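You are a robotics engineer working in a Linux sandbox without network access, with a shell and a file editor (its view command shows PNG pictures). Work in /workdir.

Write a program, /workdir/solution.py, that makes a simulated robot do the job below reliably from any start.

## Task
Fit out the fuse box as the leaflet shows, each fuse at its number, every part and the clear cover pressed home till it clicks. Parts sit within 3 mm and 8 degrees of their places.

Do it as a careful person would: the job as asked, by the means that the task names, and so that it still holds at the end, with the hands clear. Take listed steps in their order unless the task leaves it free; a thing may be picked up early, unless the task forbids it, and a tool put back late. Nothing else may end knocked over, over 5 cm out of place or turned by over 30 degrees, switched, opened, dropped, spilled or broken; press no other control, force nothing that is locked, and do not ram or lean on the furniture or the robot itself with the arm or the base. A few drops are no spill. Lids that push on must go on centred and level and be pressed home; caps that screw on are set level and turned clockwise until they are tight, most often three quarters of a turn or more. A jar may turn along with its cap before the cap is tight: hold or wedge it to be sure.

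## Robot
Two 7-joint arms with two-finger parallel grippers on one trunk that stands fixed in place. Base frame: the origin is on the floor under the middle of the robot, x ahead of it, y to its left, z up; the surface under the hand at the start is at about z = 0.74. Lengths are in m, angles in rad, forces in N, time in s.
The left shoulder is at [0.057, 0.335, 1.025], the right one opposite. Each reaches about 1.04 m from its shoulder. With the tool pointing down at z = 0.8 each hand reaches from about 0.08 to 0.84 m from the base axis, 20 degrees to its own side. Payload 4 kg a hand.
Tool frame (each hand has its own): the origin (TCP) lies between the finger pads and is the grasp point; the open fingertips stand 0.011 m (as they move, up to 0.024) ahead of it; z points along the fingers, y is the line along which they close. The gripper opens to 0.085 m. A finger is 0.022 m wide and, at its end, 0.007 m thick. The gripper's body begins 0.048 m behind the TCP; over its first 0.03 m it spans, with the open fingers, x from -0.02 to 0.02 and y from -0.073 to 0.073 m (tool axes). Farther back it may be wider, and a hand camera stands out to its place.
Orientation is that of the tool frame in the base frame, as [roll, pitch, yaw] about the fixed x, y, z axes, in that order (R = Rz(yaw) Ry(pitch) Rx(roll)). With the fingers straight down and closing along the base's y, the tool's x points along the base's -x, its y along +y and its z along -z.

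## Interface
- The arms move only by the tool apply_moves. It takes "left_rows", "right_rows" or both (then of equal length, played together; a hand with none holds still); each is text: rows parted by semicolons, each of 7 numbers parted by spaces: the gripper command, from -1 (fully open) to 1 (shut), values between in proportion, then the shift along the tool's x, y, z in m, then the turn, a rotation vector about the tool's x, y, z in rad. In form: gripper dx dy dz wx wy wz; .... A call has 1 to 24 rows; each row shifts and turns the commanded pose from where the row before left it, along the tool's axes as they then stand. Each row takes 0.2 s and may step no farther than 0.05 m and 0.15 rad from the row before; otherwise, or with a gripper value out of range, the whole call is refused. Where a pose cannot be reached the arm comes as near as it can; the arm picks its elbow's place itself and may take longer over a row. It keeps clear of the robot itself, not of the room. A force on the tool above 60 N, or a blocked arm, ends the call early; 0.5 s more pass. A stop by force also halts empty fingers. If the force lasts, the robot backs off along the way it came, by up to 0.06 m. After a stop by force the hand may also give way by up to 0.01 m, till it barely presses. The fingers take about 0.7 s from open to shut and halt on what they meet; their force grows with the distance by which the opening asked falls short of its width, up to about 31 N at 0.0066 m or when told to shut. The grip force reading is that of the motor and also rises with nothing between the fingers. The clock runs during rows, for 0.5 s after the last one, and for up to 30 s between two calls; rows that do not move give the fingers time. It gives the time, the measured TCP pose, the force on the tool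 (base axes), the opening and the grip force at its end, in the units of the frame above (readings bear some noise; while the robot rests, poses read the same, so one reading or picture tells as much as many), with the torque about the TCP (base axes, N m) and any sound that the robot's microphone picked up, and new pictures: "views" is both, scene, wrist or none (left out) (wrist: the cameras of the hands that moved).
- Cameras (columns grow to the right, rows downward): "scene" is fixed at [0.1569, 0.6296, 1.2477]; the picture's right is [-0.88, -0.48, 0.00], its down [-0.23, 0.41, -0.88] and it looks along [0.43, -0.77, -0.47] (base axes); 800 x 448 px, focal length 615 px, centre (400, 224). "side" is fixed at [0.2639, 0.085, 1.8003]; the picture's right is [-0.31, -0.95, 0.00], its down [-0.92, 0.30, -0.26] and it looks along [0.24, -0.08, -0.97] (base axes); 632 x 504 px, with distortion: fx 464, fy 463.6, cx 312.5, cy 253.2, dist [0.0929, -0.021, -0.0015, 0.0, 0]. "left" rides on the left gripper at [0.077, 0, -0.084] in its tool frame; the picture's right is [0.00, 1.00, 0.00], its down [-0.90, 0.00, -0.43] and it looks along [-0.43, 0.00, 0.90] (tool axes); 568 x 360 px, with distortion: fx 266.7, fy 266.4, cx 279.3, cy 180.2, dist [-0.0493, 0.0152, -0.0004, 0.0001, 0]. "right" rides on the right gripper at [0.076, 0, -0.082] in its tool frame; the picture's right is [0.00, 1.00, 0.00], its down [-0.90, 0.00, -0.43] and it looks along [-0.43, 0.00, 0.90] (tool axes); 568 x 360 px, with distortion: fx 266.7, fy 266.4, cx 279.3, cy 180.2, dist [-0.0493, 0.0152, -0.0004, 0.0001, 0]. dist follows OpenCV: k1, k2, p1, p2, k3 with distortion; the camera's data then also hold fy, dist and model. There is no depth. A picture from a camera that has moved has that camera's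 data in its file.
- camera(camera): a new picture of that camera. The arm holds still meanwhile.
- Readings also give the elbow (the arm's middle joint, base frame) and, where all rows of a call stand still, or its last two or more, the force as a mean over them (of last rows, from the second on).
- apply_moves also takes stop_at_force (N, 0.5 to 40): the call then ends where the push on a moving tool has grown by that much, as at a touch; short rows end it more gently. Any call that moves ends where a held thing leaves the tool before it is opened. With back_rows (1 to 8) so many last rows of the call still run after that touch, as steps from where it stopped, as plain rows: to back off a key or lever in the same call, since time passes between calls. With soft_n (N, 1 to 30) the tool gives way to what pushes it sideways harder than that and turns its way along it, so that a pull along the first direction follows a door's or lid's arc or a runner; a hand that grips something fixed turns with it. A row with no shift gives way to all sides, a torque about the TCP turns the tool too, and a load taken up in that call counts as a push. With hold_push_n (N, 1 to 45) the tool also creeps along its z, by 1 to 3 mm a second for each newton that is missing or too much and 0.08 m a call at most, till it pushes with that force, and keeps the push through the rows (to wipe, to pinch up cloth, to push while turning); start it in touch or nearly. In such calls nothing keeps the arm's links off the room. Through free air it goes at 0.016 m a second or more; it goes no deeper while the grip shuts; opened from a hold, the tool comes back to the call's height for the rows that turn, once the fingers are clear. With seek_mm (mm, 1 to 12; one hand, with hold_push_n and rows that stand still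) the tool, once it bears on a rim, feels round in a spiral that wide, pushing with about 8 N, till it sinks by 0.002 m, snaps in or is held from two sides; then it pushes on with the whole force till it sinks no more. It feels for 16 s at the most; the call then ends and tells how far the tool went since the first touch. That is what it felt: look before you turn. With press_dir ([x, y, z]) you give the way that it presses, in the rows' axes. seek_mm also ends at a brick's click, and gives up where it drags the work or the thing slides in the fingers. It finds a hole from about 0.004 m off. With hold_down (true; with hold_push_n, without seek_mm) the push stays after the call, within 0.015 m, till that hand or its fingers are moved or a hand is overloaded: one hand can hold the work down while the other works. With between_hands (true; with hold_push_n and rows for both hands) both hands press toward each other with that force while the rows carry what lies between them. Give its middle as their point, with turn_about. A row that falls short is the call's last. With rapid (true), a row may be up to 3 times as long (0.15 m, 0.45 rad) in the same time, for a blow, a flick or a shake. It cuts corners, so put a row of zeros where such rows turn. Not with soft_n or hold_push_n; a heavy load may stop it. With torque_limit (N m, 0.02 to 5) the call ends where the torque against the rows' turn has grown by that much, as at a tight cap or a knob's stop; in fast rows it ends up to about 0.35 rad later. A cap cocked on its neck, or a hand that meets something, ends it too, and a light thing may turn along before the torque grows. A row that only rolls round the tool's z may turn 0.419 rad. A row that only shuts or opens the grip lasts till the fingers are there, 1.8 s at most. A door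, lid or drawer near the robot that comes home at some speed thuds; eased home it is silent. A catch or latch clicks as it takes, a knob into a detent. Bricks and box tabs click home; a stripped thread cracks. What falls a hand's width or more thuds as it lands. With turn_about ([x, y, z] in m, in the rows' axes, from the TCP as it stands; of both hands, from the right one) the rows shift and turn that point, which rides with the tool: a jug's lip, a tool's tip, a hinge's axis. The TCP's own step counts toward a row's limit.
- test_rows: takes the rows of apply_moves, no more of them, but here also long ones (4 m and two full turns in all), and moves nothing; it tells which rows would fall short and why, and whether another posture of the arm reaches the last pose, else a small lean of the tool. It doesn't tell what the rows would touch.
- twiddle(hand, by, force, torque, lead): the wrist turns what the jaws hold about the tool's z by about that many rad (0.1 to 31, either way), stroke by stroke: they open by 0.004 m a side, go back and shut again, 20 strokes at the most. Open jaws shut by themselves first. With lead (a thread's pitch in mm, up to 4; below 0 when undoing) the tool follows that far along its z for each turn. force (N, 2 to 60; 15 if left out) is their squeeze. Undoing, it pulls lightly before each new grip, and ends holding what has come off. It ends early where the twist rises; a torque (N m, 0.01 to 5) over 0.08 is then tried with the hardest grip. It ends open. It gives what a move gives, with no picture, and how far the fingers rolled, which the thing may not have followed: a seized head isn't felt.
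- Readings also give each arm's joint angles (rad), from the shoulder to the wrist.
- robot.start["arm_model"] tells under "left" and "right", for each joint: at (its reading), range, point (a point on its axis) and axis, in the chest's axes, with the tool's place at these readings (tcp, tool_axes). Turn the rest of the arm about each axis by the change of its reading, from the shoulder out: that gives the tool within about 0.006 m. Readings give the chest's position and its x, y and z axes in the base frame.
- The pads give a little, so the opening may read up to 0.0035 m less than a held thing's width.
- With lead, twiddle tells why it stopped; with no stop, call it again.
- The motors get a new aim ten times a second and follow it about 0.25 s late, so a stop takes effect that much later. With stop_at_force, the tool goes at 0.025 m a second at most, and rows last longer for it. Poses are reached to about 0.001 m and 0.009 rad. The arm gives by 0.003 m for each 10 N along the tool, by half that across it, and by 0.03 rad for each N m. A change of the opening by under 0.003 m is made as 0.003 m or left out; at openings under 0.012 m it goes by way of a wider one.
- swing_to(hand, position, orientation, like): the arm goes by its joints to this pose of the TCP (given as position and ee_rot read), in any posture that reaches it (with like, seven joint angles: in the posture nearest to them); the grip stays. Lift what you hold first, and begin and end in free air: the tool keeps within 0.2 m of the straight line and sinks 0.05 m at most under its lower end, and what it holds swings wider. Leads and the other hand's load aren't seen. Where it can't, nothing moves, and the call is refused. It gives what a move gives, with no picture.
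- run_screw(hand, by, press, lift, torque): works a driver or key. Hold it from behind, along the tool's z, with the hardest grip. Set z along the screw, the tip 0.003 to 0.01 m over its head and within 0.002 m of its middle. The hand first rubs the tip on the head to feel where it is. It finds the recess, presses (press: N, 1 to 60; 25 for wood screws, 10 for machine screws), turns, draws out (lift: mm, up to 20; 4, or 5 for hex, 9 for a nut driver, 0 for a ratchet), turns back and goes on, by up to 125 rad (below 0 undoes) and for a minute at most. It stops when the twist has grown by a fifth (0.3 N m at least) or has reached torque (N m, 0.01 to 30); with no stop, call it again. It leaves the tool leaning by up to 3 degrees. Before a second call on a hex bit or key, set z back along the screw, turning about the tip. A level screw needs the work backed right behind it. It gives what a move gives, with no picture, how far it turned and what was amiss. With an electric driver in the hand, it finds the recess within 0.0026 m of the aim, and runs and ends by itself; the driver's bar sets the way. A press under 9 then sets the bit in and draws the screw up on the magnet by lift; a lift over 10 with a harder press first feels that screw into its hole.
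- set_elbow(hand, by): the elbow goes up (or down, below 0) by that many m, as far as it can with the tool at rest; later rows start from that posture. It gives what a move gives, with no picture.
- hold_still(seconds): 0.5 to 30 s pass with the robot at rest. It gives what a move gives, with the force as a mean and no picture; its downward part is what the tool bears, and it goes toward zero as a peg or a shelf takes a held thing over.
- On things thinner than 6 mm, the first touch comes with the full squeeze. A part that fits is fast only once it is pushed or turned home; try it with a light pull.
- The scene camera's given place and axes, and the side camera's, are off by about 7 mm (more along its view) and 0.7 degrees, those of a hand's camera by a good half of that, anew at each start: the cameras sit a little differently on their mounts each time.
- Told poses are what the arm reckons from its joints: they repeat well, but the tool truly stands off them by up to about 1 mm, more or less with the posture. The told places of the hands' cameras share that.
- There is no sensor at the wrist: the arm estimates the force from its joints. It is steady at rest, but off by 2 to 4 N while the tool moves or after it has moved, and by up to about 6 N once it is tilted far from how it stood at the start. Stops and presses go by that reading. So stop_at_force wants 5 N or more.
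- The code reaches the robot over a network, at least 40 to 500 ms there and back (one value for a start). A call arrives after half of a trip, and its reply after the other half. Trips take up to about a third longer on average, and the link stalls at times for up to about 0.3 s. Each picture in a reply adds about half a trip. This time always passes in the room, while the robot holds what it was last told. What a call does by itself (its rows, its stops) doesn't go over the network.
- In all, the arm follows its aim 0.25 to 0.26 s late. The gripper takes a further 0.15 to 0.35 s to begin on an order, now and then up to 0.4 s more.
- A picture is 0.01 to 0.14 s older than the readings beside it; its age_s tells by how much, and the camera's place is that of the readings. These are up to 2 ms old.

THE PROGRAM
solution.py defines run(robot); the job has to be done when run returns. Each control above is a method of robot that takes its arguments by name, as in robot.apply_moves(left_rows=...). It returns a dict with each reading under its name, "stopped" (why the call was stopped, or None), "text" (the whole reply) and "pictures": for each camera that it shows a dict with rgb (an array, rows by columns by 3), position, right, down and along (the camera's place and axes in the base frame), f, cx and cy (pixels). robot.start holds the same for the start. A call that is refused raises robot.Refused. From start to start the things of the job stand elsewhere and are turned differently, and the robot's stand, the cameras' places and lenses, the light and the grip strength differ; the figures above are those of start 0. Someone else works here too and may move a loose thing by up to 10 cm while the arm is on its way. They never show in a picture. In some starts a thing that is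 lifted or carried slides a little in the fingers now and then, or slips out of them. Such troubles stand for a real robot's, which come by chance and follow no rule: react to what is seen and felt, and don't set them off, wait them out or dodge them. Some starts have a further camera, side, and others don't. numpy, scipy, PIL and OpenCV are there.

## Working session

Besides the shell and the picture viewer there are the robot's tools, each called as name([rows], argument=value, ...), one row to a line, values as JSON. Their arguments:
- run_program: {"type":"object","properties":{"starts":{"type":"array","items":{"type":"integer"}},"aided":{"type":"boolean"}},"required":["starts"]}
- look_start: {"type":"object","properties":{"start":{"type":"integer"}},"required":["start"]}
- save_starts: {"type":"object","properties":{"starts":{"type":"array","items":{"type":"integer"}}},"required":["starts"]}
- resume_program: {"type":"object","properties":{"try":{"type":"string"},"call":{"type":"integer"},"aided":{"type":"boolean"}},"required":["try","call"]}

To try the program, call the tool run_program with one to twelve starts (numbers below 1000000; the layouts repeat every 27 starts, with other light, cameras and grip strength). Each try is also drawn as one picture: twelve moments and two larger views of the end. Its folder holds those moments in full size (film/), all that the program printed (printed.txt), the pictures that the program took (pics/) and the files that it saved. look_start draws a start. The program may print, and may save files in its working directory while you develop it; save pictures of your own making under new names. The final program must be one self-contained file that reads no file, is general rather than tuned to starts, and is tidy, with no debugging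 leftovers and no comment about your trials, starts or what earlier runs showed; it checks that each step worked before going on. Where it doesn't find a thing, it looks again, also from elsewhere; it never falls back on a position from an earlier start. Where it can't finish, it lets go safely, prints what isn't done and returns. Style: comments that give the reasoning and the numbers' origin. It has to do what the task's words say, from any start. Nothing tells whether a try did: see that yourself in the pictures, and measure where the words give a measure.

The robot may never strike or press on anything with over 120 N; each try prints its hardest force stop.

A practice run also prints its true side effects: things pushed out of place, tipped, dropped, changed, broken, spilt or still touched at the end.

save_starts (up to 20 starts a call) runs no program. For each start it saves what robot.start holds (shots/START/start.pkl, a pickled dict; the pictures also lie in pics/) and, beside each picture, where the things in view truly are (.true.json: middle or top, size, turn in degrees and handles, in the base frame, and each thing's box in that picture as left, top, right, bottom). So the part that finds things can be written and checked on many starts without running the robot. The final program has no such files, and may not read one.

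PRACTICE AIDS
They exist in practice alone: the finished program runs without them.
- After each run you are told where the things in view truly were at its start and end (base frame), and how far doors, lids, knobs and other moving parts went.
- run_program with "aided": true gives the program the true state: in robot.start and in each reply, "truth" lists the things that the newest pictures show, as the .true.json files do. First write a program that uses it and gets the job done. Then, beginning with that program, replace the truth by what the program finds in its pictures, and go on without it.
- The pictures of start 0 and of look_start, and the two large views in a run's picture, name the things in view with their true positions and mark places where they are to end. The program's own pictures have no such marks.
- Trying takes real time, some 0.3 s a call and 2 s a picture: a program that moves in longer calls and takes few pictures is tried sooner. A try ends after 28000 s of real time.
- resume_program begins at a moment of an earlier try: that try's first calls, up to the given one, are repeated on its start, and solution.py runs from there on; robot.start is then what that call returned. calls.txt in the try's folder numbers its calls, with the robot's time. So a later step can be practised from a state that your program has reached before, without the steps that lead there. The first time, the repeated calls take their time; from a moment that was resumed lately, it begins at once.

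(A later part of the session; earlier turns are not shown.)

```bash
cd /workdir && cat src/c_see.py src/d_box.py src/e_parts.py xl.py solution.py
```

```text
# ---------------------------------------------------------------- pictures

class View:
    """A picture from a hand's camera, with the lens and the pose that belong to it."""

    def __init__(self, picture, hand):
        self.rgb = picture["rgb"].astype(np.float32)
        self.size = np.array(self.rgb.shape[1::-1])
        self.focal = np.array([picture["f"], picture.get("fy", picture["f"])])
        self.centre = np.array([picture["cx"], picture["cy"]])
        self.dist = np.array(picture.get("dist", np.zeros(5)), float)
        axes = np.transpose([picture["right"], picture["down"], picture["along"]])
        self.told = frame(picture["position"], Rotation.from_matrix(axes).as_rotvec())
        self.hand, self.tool, self.opening = hand, hand.pose, hand.opening
        self.slack = np.zeros(6)    # how far the arm truly stood off its told pose

    @property
    def pose(self):
        return nudged(nudged(self.told, self.hand.mount), self.slack)

    @property
    def eye(self):
        return self.pose[:3, 3]

    def pixels(self, points):
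        local = place(inverse(self.pose), points)
        # Points behind the camera or far out of view are kept out of the picture.
        flat = np.clip(local[..., :2] / np.maximum(local[..., 2:], 1e-6), -2, 2)
        x, y = flat[..., 0], flat[..., 1]
        k1, k2, p1, p2, k3 = self.dist
        r2 = x * x + y * y
        swell = 1 + r2 * (k1 + r2 * (k2 + r2 * k3))
        bent = np.stack([x * swell + 2 * p1 * x * y + p2 * (r2 + 2 * x * x),
                         y * swell + 2 * p2 * x * y + p1 * (r2 + 2 * y * y)], -1)
        return bent * self.focal + self.centre

    def on_level(self, pixels, z):
        """Where the rays of these pixels meet the level plane at height z."""
        flat = (np.reshape(pixels, (-1, 1, 2)) - self.centre) / self.focal
        flat = cv2.undistortPoints(flat, np.eye(3), self.dist).reshape(-1, 2)
        rays = np.c_[flat, np.ones(len(flat))] @ self.pose[:3, :3].T
        return self.eye + rays * ((z - self.eye[2]) / np.minimum(rays[:, 2:], -1e-3))

    def sees(self, points, blocks=(), border=6):
        """Whether each point is in the picture and hidden neither by this hand nor by the blocks."""
        pixels = self.pixels(points)
        seen = ((pixels > border) & (pixels < self.size - 1 - border)).all(-1)
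        own = [block.grown(0.7 * MM) for block in all_moved(hand_blocks(self.opening)[:-3], self.tool)]
        eye = self.eye
        for block in [*own, *blocks]:
            seen &= ~block.hides(points, eye)
        return seen

    def colours(self, pixels):
        rows, columns = pixels[..., 1], pixels[..., 0]
        return np.stack([map_coordinates(self.rgb[..., k], [rows, columns], order=1, mode="nearest")
                         for k in range(3)], -1)


class Edges:
    """Points on a model's edges, each with the edge's direction, the way out of the model, and
    whether it is brighter (1) or darker (-1) inside than outside (0: not known)."""

    def __init__(self, table):
        self.table = np.reshape(table, (-1, 10))
        self.points, self.along, self.out = self.table[:, :3], self.table[:, 3:6], self.table[:, 6:9]
        self.sign = self.table[:, 9]

    @staticmethod
    def line(a, b, out, sign=0, pitch=1.5 * MM):
        # The last 0.8 mm at each end are left out, since the blur rounds the corners.
        length = np.linalg.norm(b - a)
        count = int(np.clip((length - 1.6 * MM) / pitch + 1, 1, 24))
        along = (b - a) / length
        steps = ((np.arange(count) + 0.5) / count - 0.5) * max(length - 1.6 * MM, 0)
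        return [np.r_[(a + b) / 2 + along * step, along, out, sign] for step in steps]

    @classmethod
    def rim(cls, x, y, z, half_x, half_y, sign):
        """A level rectangle, in mm."""
        middle, rows = np.array([x, y, z]) * MM, []
        for out, reach, along in ((X, half_x, Y * half_y), (Y, half_y, X * half_x)):
            for side in (-1, 1):
                at = middle + side * out * reach * MM
                rows += cls.line(at - along * MM, at + along * MM, side * out, sign, 3 * MM)
        return rows

    def only(self, keep):
        return Edges(self.table[keep])

    def in_picture(self, view, pose):
        """Pixel and outward normal of each point."""
        pixels, ahead, outside = view.pixels(place(pose, [self.points, self.points + self.along * MM,
                                                          self.points + self.out * MM]))
        normals = unit(ahead - pixels)[:, ::-1] * (-1, 1)
        return pixels, normals * np.where(((outside - pixels) * normals).sum(1) < 0, -1, 1)[:, None]


def steps_across(view, pixels, normals, sign, offsets):
    """How sharply the colour changes across each edge point, at these offsets (pixels) from it."""
    spots = pixels[:, None] + normals[:, None] * offsets[:, None]
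    across = normals[:, None] * 0.75
    along = across[..., ::-1] * (-1, 1)
    change = sum(view.colours(spots - across + k * along) - view.colours(spots + across + k * along)
                 for k in (-1, 0, 1)) / 3
    grey = change.mean(-1)
    # Hue counts double where the sign isn't known: shadows change the brightness alone.
    either = np.sqrt(grey ** 2 + 4 * change.var(-1))
    return np.where(sign[:, None] == 0, either, grey * sign[:, None])


def snap(view, pose, edges, reach):
    """Moves each edge point to the sharpest step within reach (pixels). Gives the points, the
    pixels found, their normals and a weight that is 0 where no step shows."""
    pixels, normals = edges.in_picture(view, pose)
    offsets = np.arange(-reach, reach + 0.01, 0.25)
    steps = steps_across(view, pixels, normals, edges.sign, offsets)
    steps = cv2.GaussianBlur(steps, (9, 1), 2, borderType=cv2.BORDER_REPLICATE) if len(steps) else steps
    peaks = (steps[:, 1:-1] >= steps[:, :-2]) & (steps[:, 1:-1] > steps[:, 2:])
    liked = peaks * steps[:, 1:-1] * np.exp(-0.5 * (offsets[1:-1] / reach) ** 2)
    best, rows = liked.argmax(1) + 1, np.arange(len(steps))
    before, top, after = (steps[rows, best + k] for k in (-1, 0, 1))
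    fine = np.clip(0.5 * (before - after) / np.minimum(before - 2 * top + after, -1e-6), -1, 1)
    weight = np.clip((top - 2) / 8, 0, 1) * (liked.max(1) > 0)      # grain is about 2 grey levels
    return edges.points, pixels + normals * (offsets[best] + 0.25 * fine)[:, None], normals, weight


def adjust(sightings, unknowns, spreads, reaches):
    """Fits the unknowns (arrays, changed in place) to the edges in the pictures.

    sightings() lists (view, function that gives the model's pose, edges). Each unknown is drawn
    toward 0 by its spread. Gives, for each sighting, the share of its edge points that fit."""
    spreads = np.concatenate(spreads).astype(float)
    slots = [(array, k) for array in unknowns for k in range(len(array))]
    for reach in reaches:
        found = [(view, pose, snap(view, pose(), edges, reach)) for view, pose, edges in sightings()]
        weight = np.concatenate([marks[3] for _, _, marks in found])

        def misses():
            return np.concatenate([((view.pixels(place(pose(), points)) - pixels) * normals).sum(1)
                                   for view, pose, (points, pixels, normals, _) in found])

        miss, slope = misses(), []
        for array, k in slots:
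            array[k] += 0.01
            slope.append((misses() - miss) / 0.01)
            array[k] -= 0.01
        slope, now, step = np.transpose(slope), np.concatenate(unknowns), np.zeros(len(slots))
        for width in reach / np.array([2, 3, 4, 5]):
            # Neighbouring points err together, so each counts as good to one pixel only.
            trust = weight / (1 + ((miss + slope @ step) / width) ** 2)
            step = -np.linalg.solve(slope.T @ (slope * trust[:, None]) + np.diag(spreads ** -2),
                                    slope.T @ (trust * miss) + now / spreads ** 2)
        for (array, k), change in zip(slots, step):
            array[k] += change
    good = (np.abs(misses()) < 0.7) & (weight > 0.2)
    ends = np.cumsum([len(marks[3]) for _, _, marks in found])
    return [part.mean() if len(part) else 0.0 for part in np.split(good, ends[:-1])]


# ---------------------------------------------------------------- the fuse box

# Sizes in mm, measured in close pictures. The box's frame has its origin in the middle of the top
# of the fuse block, x toward the relays and y toward the 30 A end.
TABLE_BELOW = 31 * MM
FUSE_SLOTS = [(0, 56 - 16 * k, 0) for k in range(8)]
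RELAY_SOCKETS = [(68, 56 - 36 * k, 6) for k in range(4)]
FLASHER_SLOT, IGNITER_SOCKET, DIODE_SLOT = (68, -94, 2), (36, -146, 5), (0, -98, 0)
PLATE = Block.span((-39, 111), (-192, 108), (-31, -21))
# Each socket: the middle of its top, and the half sizes of its outside and of its hole.
SOCKETS = ([((0, 0, 0), (12.35, 64.35), None)] + [(at, None, (8.5, 1.7)) for at in FUSE_SLOTS]
           + [(at, (14.65, 10.9), (12.0, 8.35)) for at in RELAY_SOCKETS]
           + [(FLASHER_SLOT, (15.35, 15.35), (9.9, 1.65)), (IGNITER_SOCKET, (21.3, 12.3), (15.9, 7.3)),
              (DIODE_SLOT, (12.35, 8.3), (8.5, 1.7))])
BOX_EDGES = Edges([row for at, *halves in SOCKETS for half, sign in zip(halves, (1, -1)) if half
                   for row in Edges.rim(*at, *half, sign)])


# ---------------------------------------------------------------- the parts

class Kind:
    """A kind of part. Its frame is that of the box when it is seated: the origin where the pins
    leave the body, x along its width, y across it and z toward its top. Sizes are in mm."""

    def __init__(self, name, body, pins, grip):
        self.name = name
        self.width, self.thickness, self.height = np.array(body) * MM
        self.body = Block.span((-body[0] / 2, body[0] / 2), (-body[1] / 2, body[1] / 2), (0, body[2]))
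        self.pins = [Block.span(*pin) for pin in pins]
        self.pin_length = -min(pin.corners()[:, 2].min() for pin in self.pins)
        self.blocks = [self.body] + self.pins
        self.grip = grip * MM       # how high on the body the fingertips' nearer corner holds it


def blades(inner, outer, length, rows=(0,)):
    return [((side * inner, side * outer), (y - 0.6, y + 0.6), (-length, 0)) for side in (-1, 1) for y in rows]


FUSE = Kind("fuse", (19.6, 5.6, 13.3), blades(1.7, 7.4, 6.7), 9.5)
RELAY = Kind("relay", (22, 15, 25.3), blades(2.1, 8, 7.7, (-4, 4)), 18)
DIODE = Kind("diode", (18, 10.6, 17), blades(1.7, 7.2, 7), 12)
FLASHER = Kind("flasher", (28, 28, 33), blades(1.7, 9.1, 9), 20)
IGNITER = Kind("igniter", (53.3, 24, 35.5), [((-14.5, 14.5), (-6, 6), (-11.5, 0))], 20)


def lying(kind, x, y, heading, floor):
    """The pose of a part that lies flat with the middle of its body at x, y and its pins toward the heading."""
    pose = frame((x, y, floor + kind.thickness / 2), Z * (heading - np.pi / 2)) @ frame(turn=-X * np.pi / 2)
    return pose @ frame(turn=Y * np.pi) @ frame(-Z * kind.height / 2)


def outline(block, eye):
    """The edges of a block that bound it as seen from the eye."""
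    local = place(inverse(block.pose), eye)
    axes, rows = block.pose[:3, :3].T, []
    for along in range(3):
        i, j = (along + 1) % 3, (along + 2) % 3
        for side_i, side_j in itertools.product((-1, 1), repeat=2):
            if (side_i * local[i] > block.half[i]) != (side_j * local[j] > block.half[j]) and block.half[along] > MM:
                out = side_i * axes[i] * block.half[i] + side_j * axes[j] * block.half[j]
                middle, reach = block.pose[:3, 3] + out, axes[along] * block.half[along]
                rows += Edges.line(middle - reach, middle + reach, unit(out))
    return rows


def part_edges(kind, pose, view, others=()):
    """The part's edges that this view shows."""
    eye = place(inverse(pose), view.eye)
    edges = Edges([row for block in kind.blocks for row in outline(block, eye)])
    solid = [block.grown(-0.3 * MM).moved(pose) for block in kind.blocks]
    return edges.only(view.sees(place(pose, edges.points), [*solid, *others]))


def leaning_grip(kind, lean):
    """The tool's pose in the part's frame for a grip across the width, leaning by so much from the
    part's axis. One corner of each fingertip just clears the table that the part lies on."""
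    tool = pointing_down((0, 0, 0), np.pi / 2, lean)
    depth = min(kind.thickness / 2 - 0.4 * MM, 9 * MM)
    tool[:3, 3] = np.array([0, depth, kind.grip]) - place(tool, (-0.011, 0, tip_reach(kind.width)))
    return tool
# experiment helpers on top of core
from core import *
import pickle,time
np.set_printoptions(suppress=True,precision=2,linewidth=170)
def aimed(target,dist,yaw,lean):
    T=pointing_down((0,0,0),yaw*DEG,lean*DEG); T[:3,3]=np.array(target)-place(T@CAMERA,Z*dist); return T
def goto(h,goal,lift=0.0,opening=None,views=None):
    q=h.chain.posture(goal,h.joints)
    if q is None: print('no posture',goal[:3,3]); return False
    n=int(np.abs(q-h.joints).max()/0.14)+1; a=h.pose; path=[]
    e0=inverse(h.chain.forward(h.joints)[0])@a; e1=inverse(h.chain.forward(q)[0])@goal
    for k in range(n+1):
        path.append(shifted(h.chain.forward(h.joints+(q-h.joints)*k/n)[0]@between(e0,e1,k/n),Z*lift))
    t=time.time(); c=h.reply['clock']
    h.move(*path,goal,opening=opening)
    d=apart(h.pose,goal)
    print(h.name,'goto',goal[:3,3]*1000,'err %.1f mm %.0f mrad'%(d[0]*1e3,d[1]*1e3),'dq',np.abs(h.joints-q).max().round(2),'sim %.1f real %.1f'%(h.reply['clock']-c,time.time()-t))
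    if d[0]>0.004 or d[1]>0.03: print(h.reply['text'][-400:]); h.swing(goal,q)
    return True
def shot(h,tag):
    t=time.time(); pic=h.robot.camera(camera=h.name)['pictures'][h.name]
    pickle.dump(dict(pic=pic,p=h.pose[:3,3],R=h.pose[:3,:3],w=h.opening,q=h.joints,hand=h.name),open(tag+'.pkl','wb'))
    cv2.imwrite(tag+'.png',pic['rgb'][...,::-1]); return View(pic,h)
def st(h,tag=''):
    r=h.reply; extra=[l for l in r['text'].split('\n') if not l.startswith(('left_','right_','chest','clock','left joints','right joints'))]
    print(tag,h.pose[:3,3]*1000,turn_of(h.pose@inverse(pointing_down((0,0,0))))/DEG,'w %.1f'%(h.opening*1e3),'F',h.force,r[h.name+'_finger_force'],'t',r['clock'],extra)
def fit_flat(kind,views,x,y,heading,floor=0.74,reaches=(5,4,3,2,1.5)):
    s=np.zeros(4); pose=lambda: lying(kind,x+s[0]*MM,y+s[1]*MM,heading+s[2]*MM,floor+s[3]*MM)
    q=adjust(lambda:[(v,pose,part_edges(kind,pose(),v)) for v in views],[s],[[5,5,200,.01 if len(views)<2 else 1]],reaches)
    print('fit',kind.name,s,np.array(q)); return pose()
def draw(v,items,name,sc=5,r=60):
    c=v.pixels(items[0][0][:3,3]).astype(int); x0,y0=max(c[0]-r,0),max(c[1]-r,0)
    im=cv2.resize((255*(v.rgb[y0:y0+2*r,x0:x0+2*r]/255)**.7).astype(np.uint8),None,fx=sc,fy=sc,interpolation=cv2.INTER_CUBIC)
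    for pose,e in items:
        for u in (v.pixels(place(pose,e.points))-[x0,y0]+.5)*sc-.5: cv2.circle(im,tuple(u.round().astype(int)),1,(255,0,255),-1)
    cv2.imwrite(name,im[...,::-1])
MR=np.array([2.05,3.25,-12.45,-9,3.7,-2.5]); ML=np.array([-.33,-1.63,-4.62,-6.27,-3.25,8.06])
BR=frame([.5468,-.068,.7707]); BL=frame([.5473,-.0687,.7729])
import sys; sys.path.insert(0,'/workdir')
from xl import *
def run(robot):
    L=Hand(robot,'left'); R=Hand(robot,'right')
    t=time.time(); R.read(robot.hold_still(seconds=10)); print('hold10',time.time()-t)
    t=time.time(); shot(R,'x'); print('pic',time.time()-t)
    goto(L,pointing_down((0.4,0.4,1.0)))
    for name,at,dirs in [('relay',(.464,-.447,.748),[(0,-15),(-90,-20),(-180,-10),(-180,-45),(-270,10)]),('fla',(.424,-.183,.754),[(-290,-20),(-200,-20),(-110,-15),(-110,-50),(-20,-15)]),
                         ('dio',(.658,-.603,.745),[(0,10),(-40,15),(-200,-15)]),('ign',(.699,-.345,.752),[(-200,-15),(-150,-25),(-90,-10),(20,0)])]:
        for k,(yaw,lean) in enumerate(dirs):
            g=aimed(at,0.15,yaw,lean); g=shifted(g,Z*max(0,0.80-g[2,3]))
            if goto(R,g,0.05): shot(R,f'{name}{k}')
    goto(R,pointing_down((0.4,-0.4,0.95)),0.03)
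    for k in range(6):
        R.move(shifted(R.pose,Y*0.0003*(1 if k<4 else -1))); st(R,'small')
    for k,(x,y,d,yaw,lean) in enumerate([(.56,-.04,.22,0,-10),(.55,-.04,.18,0,25),(.55,-.06,.18,-90,20),(.55,-.04,.18,-90,-20),(.55,-.04,.18,-180,-25),(.55,-.02,.18,-270,-25)]):
        if goto(L,aimed((x,y,.77),d,yaw,lean),0.03): shot(L,f'lbox{k}')
    for name,at,dirs in [('fuse',(.471,.11,.743),[(-240,-20),(-150,-20),(-60,-20),(-60,15),(20,10)]),('rack',(.58,.2,.75),[(0,-10),(0,25),(-90,0)]),('cover',(.824,.155,.753),[(0,25),(-30,30)])]:
        for k,(yaw,lean) in enumerate(dirs):
            g=aimed(at,0.135 if name=='fuse' else 0.2,yaw,lean); g=shifted(g,Z*max(0,0.775-g[2,3]))
            if goto(L,g,0.05): shot(L,f'{name}{k}')
```

View /workdir/start0/pics/000_side.png

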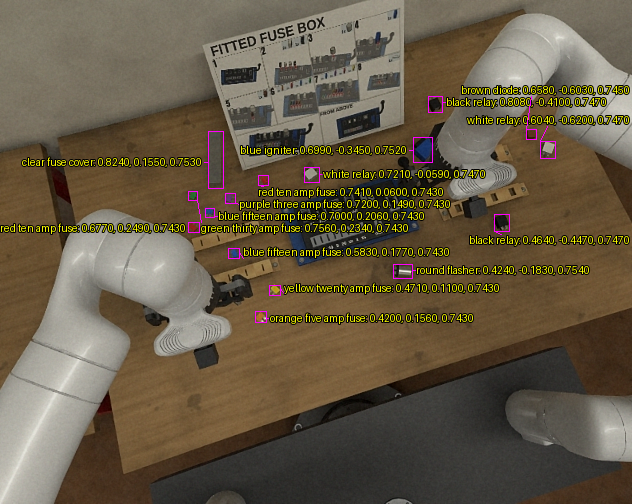

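View /workdir/start0/pics/000_scene.png

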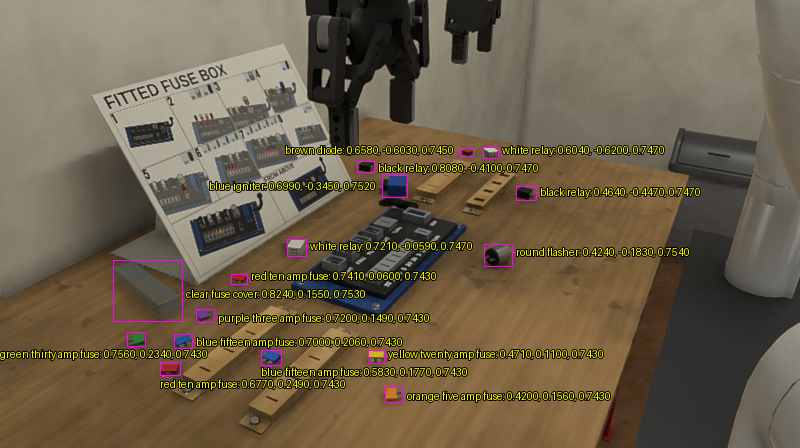

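```bash
cd /workdir && cat tools.py vis.py t_cal.py t1.py mont.py; ls runs runs/007_start0 shots/0 shots/0/pics; cat shots/0/pics/*side.true.json | head -50
```

```text
import pickle, json, numpy as np, cv2
def load(s):
    return pickle.load(open(f'/workdir/shots/{s}/start.pkl','rb'))
def truth(s):
    import glob
    T={}
    for f in glob.glob(f'/workdir/shots/{s}/pics/*.true.json'):
        for t in json.load(open(f))['things']:
            T[(t['name'],tuple(t['centre']))]=t
    return list(T.values())
def save(name,rgb,scale=1):
    if scale!=1: rgb=cv2.resize(rgb,None,fx=scale,fy=scale,interpolation=cv2.INTER_CUBIC)
    cv2.imwrite(name,rgb[...,::-1])
import numpy as np, cv2, pickle
from scipy.spatial.transform import Rotation as Rot
def ld(f): return pickle.load(open(f,'rb'))
def camR(pic):
    R=np.array([pic['right'],pic['down'],pic['along']]).T
    u,s,v=np.linalg.svd(R); return u@v
def proj(pic,P,c=None,R=None):
    c=pic['position'] if c is None else c; R=camR(pic) if R is None else R
    X=(np.asarray(P)-c)@R; x=X[...,0]/X[...,2]; y=X[...,1]/X[...,2]
    k=pic.get('dist',np.zeros(5)); r2=x*x+y*y; g=1+r2*(k[0]+r2*(k[1]+r2*k[4]))
    xd=x*g+2*k[2]*x*y+k[3]*(r2+2*x*x); yd=y*g+k[2]*(r2+2*y*y)+2*k[3]*x*y
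    return np.stack([pic['f']*xd+pic['cx'],pic.get('fy',pic['f'])*yd+pic['cy']],-1)
def ortho(pic,o,u,v,nu,nv,res,c=None,R=None):
    i,j=np.meshgrid(np.arange(nu),np.arange(nv)); P=np.asarray(o)+(i[...,None]*np.asarray(u)+j[...,None]*np.asarray(v))*res
    uv=proj(pic,P,c,R).astype(np.float32)
    return cv2.remap(pic['rgb'],uv[...,0],uv[...,1],cv2.INTER_CUBIC)
def save(name,rgb,scale=1):
    if scale!=1: rgb=cv2.resize(rgb,None,fx=scale,fy=scale,interpolation=cv2.INTER_CUBIC)
    cv2.imwrite(name,np.ascontiguousarray(rgb[...,::-1]))
def gamma(im,g=0.6): return (255*(im/255.)**g).astype(np.uint8)
from core import *
import pickle,time
class H: pass
def mkview(f,h):
    d=pickle.load(open(f,'rb')); h.pose=np.eye(4); h.pose[:3,:3]=d['R']; h.pose[:3,3]=d['p']; h.opening=d['w']; return View(d['pic'],h)
np.set_printoptions(suppress=True,precision=2,linewidth=150)
if __name__=='__main__':
  for ks,m0 in [([0,5,7,10,12,14],[1,2,-9,0,0,0]),([1,2,3,4,6,8,9,11,13],[1,2,-9,0,0,0]),([0,7,12],[1,2,-9,0,0,0]),([23,24,25],[0,0,0,0,0,0])]:
    h=H(); h.mount=np.array(m0,float); V=[mkview(f'runs/005_start0/box{k:02d}.pkl',h) for k in ks]
    B0=frame([.5465,-.068,.771]); b=np.zeros(6); t=time.time()
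    pose=lambda: nudged(B0,b)
    s=lambda:[(v,pose,BOX_EDGES.only(v.sees(place(pose(),BOX_EDGES.points)))) for v in V]
    print(np.array(adjust(s,[b,h.mount],[[20,20,20,2,2,50],[5,5,10,10,10,10]],[8,6,4,3])))
    print(np.array(adjust(s,[b,h.mount]+[v.slack for v in V],[[20,20,20,2,2,50],[5,5,10,10,10,10]]+[[.4,.4,.4,1.5,1.5,1.5]]*len(V),[2,1.5])),time.time()-t)
    print(b,h.mount); print(np.array([v.slack for v in V]))
from t_cal import *
import glob
hl=H(); hl.mount=np.array([-0.5,-1.4,-3,-5,-2,7.]); V=[mkview(f'runs/007_start0/lbox{k}.pkl',hl) for k in range(6)]+[mkview(f'runs/005_start0/box{k}.pkl',hl) for k in (23,24,25)]
B0=frame([.5467,-.068,.771]); b=np.zeros(6); pose=lambda: nudged(B0,b)
s=lambda:[(v,pose,BOX_EDGES.only(v.sees(place(pose(),BOX_EDGES.points)))) for v in V]
adjust(s,[b,hl.mount],[[20,20,20,2,2,50],[5,5,10,10,10,10]],[8,6,4,3])
print(np.array(adjust(s,[b,hl.mount]+[v.slack for v in V],[[20,20,20,2,2,50],[5,5,10,10,10,10]]+[[.4,.4,.4,1.5,1.5,1.5]]*len(V),[2,1.5])))
print(b,hl.mount); print(np.array([v.slack for v in V]))
hr=H(); hr.mount=np.array([2.05,3.25,-12.45,-9,3.7,-2.5])
def orth(v,c,yaw,n=400,res=0.000175,m=None):
    T=frame(c,Z*yaw*DEG); m=m or n
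    i,j=np.meshgrid(np.arange(n)-n/2,np.arange(m)-m/2); P=place(T,np.stack([-j*res,-i*res,0*i],-1))
    uv=v.pixels(P).astype(np.float32); im=cv2.remap(v.rgb,uv[...,0],uv[...,1],cv2.INTER_CUBIC)
    return (255*(im.clip(0,255)/255)**.65).astype(np.uint8)
def grid(im,res,step):
    n=im.shape[0]; m=im.shape[1]; o=im.copy()
    for k in range(-80,81):
        d=int(round(k*step*1e-3/res))
        cv2.line(o,(m//2+d,0),(m//2+d,n),(0,255,255) if k%2==0 else (0,120,255),1); cv2.line(o,(0,n//2+d),(m,n//2+d),(0,255,255) if k%2==0 else (0,120,255),1)
    return cv2.addWeighted(im,.75,o,.25,0)
if __name__=='__main__':
  ims=[]
  for f,h,c,yaw in [('fuse2',hl,(.471,.11,.7455),118),('fuse0',hl,(.471,.11,.7455),118),('relay0',hr,(.464,-.447,.755),179),('relay1',hr,(.464,-.447,.755),179),('dio2',hr,(.658,-.603,.751),-16),('fla2',hr,(.424,-.183,.7545),67),('fla1',hr,(.424,-.183,.7545),67),('ign2',hr,(.699,-.345,.764),26)]:
    ims.append(grid(orth(mkview(f'runs/007_start0/{f}.pkl',h),c,yaw,460,0.00014),0.00014,5))
  cv2.imwrite('tmp/a.png',np.vstack([np.hstack(ims[:4]),np.hstack(ims[4:])])[...,::-1])
import sys,cv2,numpy as np
# usage: mont.py out cols scale [flip] files...
out,cols,sc=sys.argv[1],int(sys.argv[2]),float(sys.argv[3]); fs=sys.argv[4:]
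flip=False; crop=None
if fs[0]=='flip': flip=True; fs=fs[1:]
if fs[0].startswith('crop='): crop=list(map(int,fs[0][5:].split(','))); fs=fs[1:]
ims=[]
for f in fs:
    im=cv2.imread(f)
    if crop: im=im[crop[1]:crop[3],crop[0]:crop[2]]
    if flip: im=im[::-1,::-1]
    im=cv2.resize(im,None,fx=sc,fy=sc,interpolation=cv2.INTER_CUBIC if sc>1 else cv2.INTER_AREA)
    cv2.putText(im,f.split('/')[-1][:-4],(4,14),0,0.5,(0,255,255),1); ims.append(im)
h=max(i.shape[0] for i in ims); w=max(i.shape[1] for i in ims)
ims=[cv2.copyMakeBorder(i,0,h-i.shape[0],0,w-i.shape[1],0) for i in ims]
while len(ims)%cols: ims.append(np.zeros_like(ims[0]))
cv2.imwrite(out,np.vstack([np.hstack(ims[i:i+cols]) for i in range(0,len(ims),cols)]))
runs:
003_start4
004_start0
005_start0
006_start0
007_start0

runs/007_start0:
calls.txt
cover0.pkl
cover0.png
cover1.pkl
cover1.png
dio0.pkl
dio0.png
dio1.pkl
dio1.png
dio2.pkl
dio2.png
film
film.png
fla0.pkl
fla0.png
fla1.pkl
fla1.png
fla2.pkl
fla2.png
fla3.pkl
fla3.png
fla4.pkl
fla4.png
fuse0.pkl
fuse0.png
fuse1.pkl
fuse1.png
fuse2.pkl
fuse2.png
fuse3.pkl
fuse3.png
fuse4.pkl
fuse4.png
ign0.pkl
ign0.png
ign1.pkl
ign1.png
ign2.pkl
ign2.png
ign3.pkl
ign3.png
lbox0.pkl
lbox0.png
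lbox1.pkl
lbox1.png
lbox2.pkl
lbox2.png
lbox3.pkl
lbox3.png
lbox4.pkl
lbox4.png
lbox5.pkl
lbox5.png
pics
printed.txt
rack0.pkl
rack0.png
rack1.pkl
rack1.png
rack2.pkl
rack2.png
relay0.pkl
relay0.png
relay1.pkl
relay1.png
relay2.pkl
relay2.png
relay4.pkl
relay4.png
solution.py
x.pkl
x.png

shots/0:
pics
start.pkl

shots/0/pics:
000_left.json
000_left.png
000_left.true.json
000_right.json
000_right.png
000_right.true.json
000_scene.json
000_scene.png
000_scene.true.json
000_side.json
000_side.png
000_side.true.json
{"time_s": 0.0, "things": [{"name": "green thirty amp fuse", "centre": [0.756, 0.234, 0.743], "size": [0.006, 0.02, 0.02], "yaw": 56.0, "tilt": 88, "foot_top_z": [0.74, 0.746], "box": [188, 191, 197, 200]}, {"name": "blue fifteen amp fuse", "centre": [0.583, 0.177, 0.743], "size": [0.006, 0.02, 0.02], "yaw": 93.0, "tilt": 88, "foot_top_z": [0.74, 0.746], "box": [228, 248, 239, 258]}, {"name": "red ten amp fuse", "centre": [0.741, 0.06, 0.743], "size": [0.006, 0.02, 0.02], "yaw": 106.0, "tilt": 88, "foot_top_z": [0.74, 0.746], "box": [258, 175, 268, 185]}, {"name": "orange five amp fuse", "centre": [0.42, 0.156, 0.743], "size": [0.006, 0.02, 0.02], "yaw": -147.0, "tilt": 88, "foot_top_z": [0.74, 0.746], "box": [255, 311, 266, 322]}, {"name": "yellow twenty amp fuse", "centre": [0.471, 0.11, 0.743], "size": [0.006, 0.02, 0.02], "yaw": 118.0, "tilt": 88, "foot_top_z": [0.74, 0.746], "box": [269, 285, 280, 295]}, {"name": "red ten amp fuse", "centre": [0.677, 0.249, 0.743], "size": [0.006, 0.02, 0.02], "yaw": -59.0, "tilt": 88, "foot_top_z": [0.74, 0.746], "box": [188, 222, 199, 232]}, {"name": "purple three amp fuse", "centre": [0.72, 0.149, 0.743], "size": [0.006, 0.02, 0.02], "yaw": -118.0, "tilt": 88, "foot_top_z": [0.74, 0.746], "box": [225, 193, 235, 203]}, {"name":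 "blue fifteen amp fuse", "centre": [0.7, 0.206, 0.743], "size": [0.006, 0.02, 0.02], "yaw": 154.0, "tilt": 88, "foot_top_z": [0.74, 0.746], "box": [205, 208, 214, 217]}, {"name": "black relay", "centre": [0.464, -0.447, 0.747], "size": [0.015, 0.023, 0.033], "yaw": 179.0, "tilt": 90, "foot_top_z": [0.74, 0.755], "box": [494, 214, 509, 231]}, {"name": "white relay", "centre": [0.721, -0.059, 0.747], "size": [0.015, 0.023, 0.033], "yaw": -70.0, "tilt": 90, "foot_top_z": [0.74, 0.755], "box": [304, 167, 319, 182]}, {"name": "white relay", "centre": [0.604, -0.62, 0.747], "size": [0.015, 0.023, 0.033], "yaw": 140.0, "tilt": 90, "foot_top_z": [0.74, 0.755], "box": [540, 141, 555, 158]}, {"name": "black relay", "centre": [0.808, -0.41, 0.747], "size": [0.015, 0.023, 0.033], "yaw": 4.0, "tilt": 90, "foot_top_z": [0.74, 0.755], "box": [428, 96, 442, 112]}, {"name": "round flasher", "centre": [0.424, -0.183, 0.754], "size": [0.029, 0.029, 0.042], "yaw": -113.0, "tilt": 91, "foot_top_z": [0.739, 0.769], "box": [393, 264, 412, 278]}, {"name": "brown diode", "centre": [0.658, -0.603, 0.745], "size": [0.011, 0.018, 0.024], "yaw": -16.0, "tilt": 90, "foot_top_z": [0.74, 0.751], "box": [526, 129, 536, 139]}, {"name": "blue igniter", "centre": [0.699, -0.345, 0.752], "size": [0.024, 0.054, 0.047], "yaw": 26.0, "tilt": 90, "foot_top_z": [0.74, 0.764], "box": [413, 137, 432, 162]}, {"name": "clear fuse cover", "centre": [0.824, 0.155, 0.753], "size": [0.135, 0.031, 0.027], "yaw": 166.0, "tilt": 0, "foot_top_z": [0.74, 0.767], "box": [208, 131, 223, 188]}]}
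```

```bash
cd /workdir && python mont.py tmp/a.png 2 1.4 runs/007_start0/lbox1.png runs/007_start0/lbox2.png runs/007_start0/fuse1.png runs/007_start0/rack0.png
```

```text
(no output)
```

View /workdir/tmp/a.png

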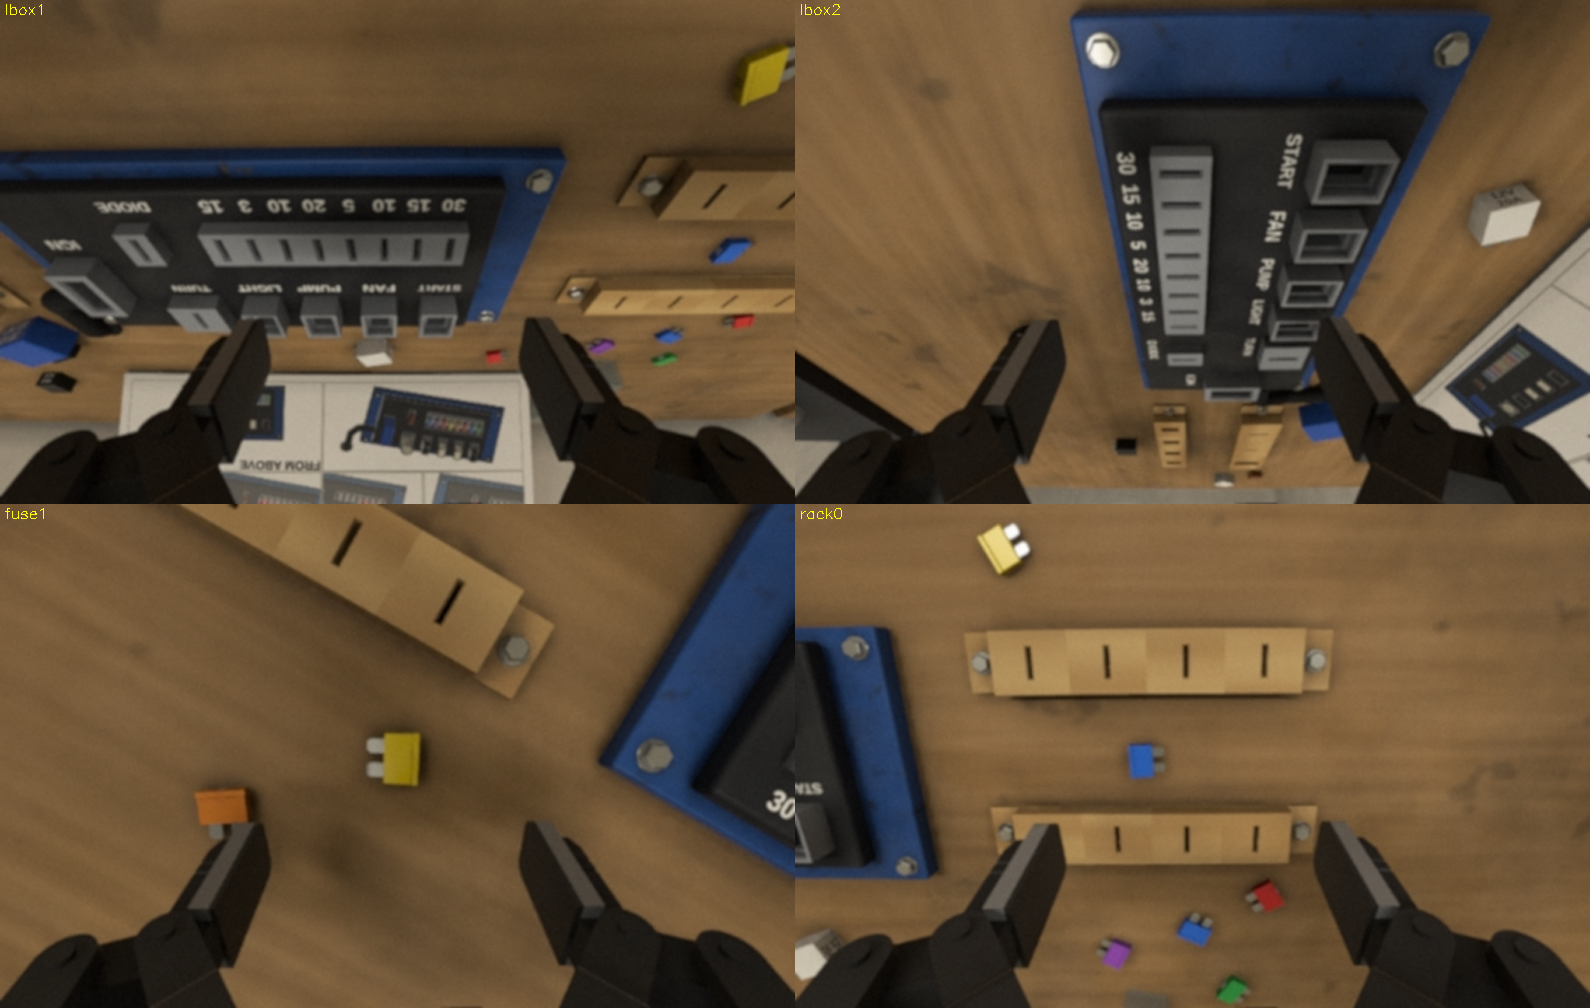

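```bash
cd /workdir && cat > solution.py <<'EOF'
import sys; sys.path.insert(0,'/workdir')
import time
def run(robot):
    t=time.time(); print('begin',t%10000)
    robot.hold_still(seconds=20); print('hold20',time.time()-t)
    t=time.time()
    robot.apply_moves(left_rows='; '.join(['-1 0 0.005 0 0 0 0']*24),right_rows='; '.join(['-1 0 -0.005 0 0 0 0']*24)); print('move5',time.time()-t)
    t=time.time(); robot.camera(camera='left'); print('pic',time.time()-t)
    t=time.time(); r=robot.apply_moves(left_rows='-1 0 0.005 0 0 0 0',views='wrist'); print('movepic',time.time()-t,list(r['pictures']))
    print('end',time.time()%10000)
EOF
```

```text
(no output)
```

run_program(starts=[0,1,2,3])

```text
start 0: the program ran to its end; ended at 28 s after 4 calls; force stops 0; side effects: none; picture: runs/008_start0/film.png
truly, at the start (base frame, m): green thirty amp fuse middle [0.756, 0.234, 0.743], turned 56.0 degrees; blue fifteen amp fuse middle [0.583, 0.177, 0.743], turned 93.0 degrees; red ten amp fuse middle [0.741, 0.06, 0.743], turned 106.0 degrees; orange five amp fuse middle [0.42, 0.156, 0.743], turned -147.0 degrees; yellow twenty amp fuse middle [0.471, 0.11, 0.743], turned 118.0 degrees; red ten amp fuse middle [0.677, 0.249, 0.743], turned -59.0 degrees; purple three amp fuse middle [0.72, 0.149, 0.743], turned -118.0 degrees; blue fifteen amp fuse middle [0.7, 0.206, 0.743], turned 154.0 degrees; black relay middle [0.464, -0.447, 0.747], turned 179.0 degrees; white relay middle [0.721, -0.059, 0.747], turned -70.0 degrees; white relay middle [0.604, -0.62, 0.747], turned 140.0 degrees; black relay middle [0.808, -0.41, 0.747], turned 4.0 degrees; round flasher middle [0.424, -0.183, 0.754], turned -113.0 degrees; brown diode middle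 [0.658, -0.603, 0.745], turned -16.0 degrees; blue igniter middle [0.699, -0.345, 0.752], turned 26.0 degrees; clear fuse cover middle [0.824, 0.155, 0.753], turned 166.0 degrees
truly, at the end (base frame, m): green thirty amp fuse middle [0.756, 0.234, 0.743], turned 56.0 degrees; blue fifteen amp fuse middle [0.583, 0.177, 0.743], turned 93.0 degrees; red ten amp fuse middle [0.741, 0.06, 0.743], turned 106.0 degrees; orange five amp fuse middle [0.42, 0.156, 0.743], turned -147.0 degrees; yellow twenty amp fuse middle [0.471, 0.11, 0.743], turned 118.0 degrees; red ten amp fuse middle [0.677, 0.249, 0.743], turned -59.0 degrees; purple three amp fuse middle [0.72, 0.149, 0.743], turned -118.0 degrees; blue fifteen amp fuse middle [0.7, 0.206, 0.743], turned 154.0 degrees; black relay middle [0.464, -0.447, 0.747], turned 179.0 degrees; white relay middle [0.721, -0.059, 0.747], turned -70.0 degrees; white relay middle [0.604, -0.62, 0.747], turned 140.0 degrees; black relay middle [0.808, -0.41, 0.747], turned 4.0 degrees; round flasher middle [0.424, -0.183, 0.754], turned -113.0 degrees; brown diode middle [0.658, -0.603, 0.745], turned -16.0 degrees; blue igniter middle [0.699, -0.345, 0.752], turned 26.0 degrees; clear fuse cover middle [0.824, 0.155, 0.753], turned 166.0 degrees
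begin 5628.341022968292
hold20 18.55726647377014
move5 6.121423006057739
pic 2.236750364303589
movepic 2.2486090660095215 ['left']
end 5657.505279779434

start 1: the program ran to its end; ended at 27 s after 4 calls; force stops 0; side effects: none; picture: runs/008_start1/film.png
truly, at the start (base frame, m): green thirty amp fuse middle [0.694, 0.281, 0.743], turned 175.0 degrees; blue fifteen amp fuse middle [0.47, 0.099, 0.743], turned -76.0 degrees; red ten amp fuse middle [0.585, 0.132, 0.743], turned -179.0 degrees; orange five amp fuse middle [0.423, 0.266, 0.743], turned -60.0 degrees; yellow twenty amp fuse middle [0.428, 0.053, 0.743], turned -16.0 degrees; red ten amp fuse middle [0.476, 0.189, 0.743], turned 38.0 degrees; purple three amp fuse middle [0.628, 0.21, 0.757], turned -90.0 degrees; blue fifteen amp fuse middle [0.582, 0.294, 0.743], turned -8.0 degrees; black relay middle [0.447, -0.496, 0.747], turned 81.0 degrees; white relay middle [0.601, -0.526, 0.747], turned 10.0 degrees; white relay middle [0.792, -0.404, 0.747], turned -55.0 degrees; black relay middle [0.844, -0.351, 0.747], turned -62.0 degrees; round flasher middle [0.747, -0.173, 0.754], turned -132.0 degrees; brown diode middle [0.464, -0.161, 0.745], turned -118.0 degrees; blue igniter middle [0.727, -0.092, 0.752], turned 78.0 degrees; clear fuse cover middle [0.706, 0.153, 0.753], turned -48.0 degrees
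truly, at the end (base frame, m): green thirty amp fuse middle [0.694, 0.281, 0.743], turned 175.0 degrees; blue fifteen amp fuse middle [0.47, 0.099, 0.743], turned -76.0 degrees; red ten amp fuse middle [0.585, 0.132, 0.743], turned -179.0 degrees; orange five amp fuse middle [0.423, 0.266, 0.743], turned -60.0 degrees; yellow twenty amp fuse middle [0.428, 0.053, 0.743], turned -16.0 degrees; red ten amp fuse middle [0.476, 0.189, 0.743], turned 38.0 degrees; purple three amp fuse middle [0.628, 0.21, 0.757], turned -90.0 degrees; blue fifteen amp fuse middle [0.582, 0.294, 0.743], turned -8.0 degrees; black relay middle [0.447, -0.496, 0.747], turned 81.0 degrees; white relay middle [0.601, -0.526, 0.747], turned 10.0 degrees; white relay middle [0.792, -0.404, 0.747], turned -55.0 degrees; black relay middle [0.844, -0.351, 0.747], turned -62.0 degrees; round flasher middle [0.747, -0.173, 0.754], turned -132.0 degrees; brown diode middle [0.464, -0.161, 0.745], turned -118.0 degrees; blue igniter middle [0.727, -0.092, 0.752], turned 78.0 degrees; clear fuse cover middle [0.706, 0.153, 0.753], turned -48.0 degrees
begin 5634.4036185741425
hold20 18.024715662002563
move5 7.27482008934021
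pic 2.0141725540161133
movepic 1.7331886291503906 ['left']
end 5663.4507188797

start 2: the program ran to its end; ended at 27 s after 4 calls; force stops 0; side effects: none; picture: runs/008_start2/film.png
truly, at the start (base frame, m): green thirty amp fuse middle [0.678, 0.3, 0.757], turned -90.0 degrees; blue fifteen amp fuse middle [0.63, 0.266, 0.743], turned 148.0 degrees; red ten amp fuse middle [0.739, 0.142, 0.743], turned 103.0 degrees; orange five amp fuse middle [0.366, 0.303, 0.743], turned 1.0 degrees; yellow twenty amp fuse middle [0.386, 0.171, 0.743], turned -116.0 degrees; red ten amp fuse middle [0.734, 0.197, 0.743], turned 35.0 degrees; purple three amp fuse middle [0.678, 0.26, 0.757], turned -90.0 degrees; blue fifteen amp fuse middle [0.699, 0.376, 0.745], turned 7.0 degrees; black relay middle [0.741, 0.025, 0.747], turned -113.0 degrees; white relay middle [0.808, -0.253, 0.747], turned -35.0 degrees; white relay middle [0.494, -0.401, 0.747], turned 156.0 degrees; black relay middle [0.482, -0.2, 0.747], turned 161.0 degrees; round flasher middle [0.718, -0.534, 0.754], turned -58.0 degrees; brown diode middle [0.761, -0.201, 0.745], turned -95.0 degrees; blue igniter middle [0.457, -0.133, 0.752], turned 78.0 degrees; clear fuse cover middle [0.761, 0.303, 0.753], turned -87.0 degrees
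truly, at the end (base frame, m): green thirty amp fuse middle [0.678, 0.3, 0.757], turned -90.0 degrees; blue fifteen amp fuse middle [0.63, 0.266, 0.743], turned 148.0 degrees; red ten amp fuse middle [0.739, 0.142, 0.743], turned 103.0 degrees; orange five amp fuse middle [0.366, 0.303, 0.743], turned 1.0 degrees; yellow twenty amp fuse middle [0.386, 0.171, 0.743], turned -116.0 degrees; red ten amp fuse middle [0.734, 0.197, 0.743], turned 35.0 degrees; purple three amp fuse middle [0.678, 0.26, 0.757], turned -90.0 degrees; blue fifteen amp fuse middle [0.699, 0.376, 0.745], turned 7.0 degrees; black relay middle [0.741, 0.025, 0.747], turned -113.0 degrees; white relay middle [0.808, -0.253, 0.747], turned -35.0 degrees; white relay middle [0.494, -0.401, 0.747], turned 156.0 degrees; black relay middle [0.482, -0.2, 0.747], turned 161.0 degrees; round flasher middle [0.718, -0.534, 0.754], turned -58.0 degrees; brown diode middle [0.761, -0.201, 0.745], turned -95.0 degrees; blue igniter middle [0.457, -0.133, 0.752], turned 78.0 degrees; clear fuse cover middle [0.761, 0.303, 0.753], turned -87.0 degrees
begin 5633.087735891342
hold20 16.280378341674805
move5 6.809723854064941
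pic 1.9262914657592773
movepic 2.0715861320495605 ['left']
end 5660.175908088684

start 3: the program ran to its end; ended at 27 s after 4 calls; force stops 0; side effects: none; picture: runs/008_start3/film.png
truly, at the start (base frame, m): green thirty amp fuse middle [0.676, 0.176, 0.743], turned 150.0 degrees; blue fifteen amp fuse middle [0.351, -0.015, 0.743], turned 74.0 degrees; red ten amp fuse middle [0.713, 0.013, 0.743], turned -174.0 degrees; orange five amp fuse middle [0.451, 0.184, 0.743], turned 83.0 degrees; yellow twenty amp fuse middle [0.427, -0.064, 0.743], turned 28.0 degrees; red ten amp fuse middle [0.452, 0.081, 0.743], turned 178.0 degrees; purple three amp fuse middle [0.458, 0.005, 0.743], turned 50.0 degrees; blue fifteen amp fuse middle [0.464, 0.14, 0.743], turned -88.0 degrees; black relay middle [0.504, -0.357, 0.747], turned -46.0 degrees; white relay middle [0.696, -0.159, 0.747], turned -106.0 degrees; white relay middle [0.622, -0.355, 0.747], turned 46.0 degrees; black relay middle [0.706, -0.296, 0.747], turned 178.0 degrees; round flasher middle [0.588, -0.495, 0.754], turned 167.0 degrees; brown diode middle [0.415, -0.429, 0.745], turned -77.0 degrees; blue igniter middle [0.618, -0.667, 0.752], turned -148.0 degrees; clear fuse cover middle [0.736, 0.089, 0.753], turned 21.0 degrees
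truly, at the end (base frame, m): green thirty amp fuse middle [0.676, 0.176, 0.743], turned 150.0 degrees; blue fifteen amp fuse middle [0.351, -0.015, 0.743], turned 74.0 degrees; red ten amp fuse middle [0.713, 0.013, 0.743], turned -174.0 degrees; orange five amp fuse middle [0.451, 0.184, 0.743], turned 83.0 degrees; yellow twenty amp fuse middle [0.427, -0.064, 0.743], turned 28.0 degrees; red ten amp fuse middle [0.452, 0.081, 0.743], turned 178.0 degrees; purple three amp fuse middle [0.458, 0.005, 0.743], turned 50.0 degrees; blue fifteen amp fuse middle [0.464, 0.14, 0.743], turned -88.0 degrees; black relay middle [0.504, -0.357, 0.747], turned -46.0 degrees; white relay middle [0.696, -0.159, 0.747], turned -106.0 degrees; white relay middle [0.622, -0.355, 0.747], turned 46.0 degrees; black relay middle [0.706, -0.296, 0.747], turned 178.0 degrees; round flasher middle [0.588, -0.495, 0.754], turned 167.0 degrees; brown diode middle [0.415, -0.429, 0.745], turned -77.0 degrees; blue igniter middle [0.618, -0.667, 0.752], turned -148.0 degrees; clear fuse cover middle [0.736, 0.089, 0.753], turned 21.0 degrees
begin 5628.47176194191
hold20 16.839417695999146
move5 6.215201139450073
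pic 1.7689847946166992
movepic 2.0795340538024902 ['left']
end 5655.375102043152
```

```bash
cd /workdir; tail -n 8 runs/00[89]*/printed.txt runs/01*/printed.txt
```

```text
==> runs/008_start0/printed.txt <==
begin 5628.341022968292
hold20 18.55726647377014
move5 6.121423006057739
pic 2.236750364303589
movepic 2.2486090660095215 ['left']
end 5657.505279779434

==> runs/008_start1/printed.txt <==
begin 5634.4036185741425
hold20 18.024715662002563
move5 7.27482008934021
pic 2.0141725540161133
movepic 1.7331886291503906 ['left']
end 5663.4507188797

==> runs/008_start2/printed.txt <==
begin 5633.087735891342
hold20 16.280378341674805
move5 6.809723854064941
pic 1.9262914657592773
movepic 2.0715861320495605 ['left']
end 5660.175908088684

==> runs/008_start3/printed.txt <==
begin 5628.47176194191
hold20 16.839417695999146
move5 6.215201139450073
pic 1.7689847946166992
movepic 2.0795340538024902 ['left']
end 5655.375102043152tail: cannot open 'runs/01*/printed.txt' for reading: No such file or directory
```

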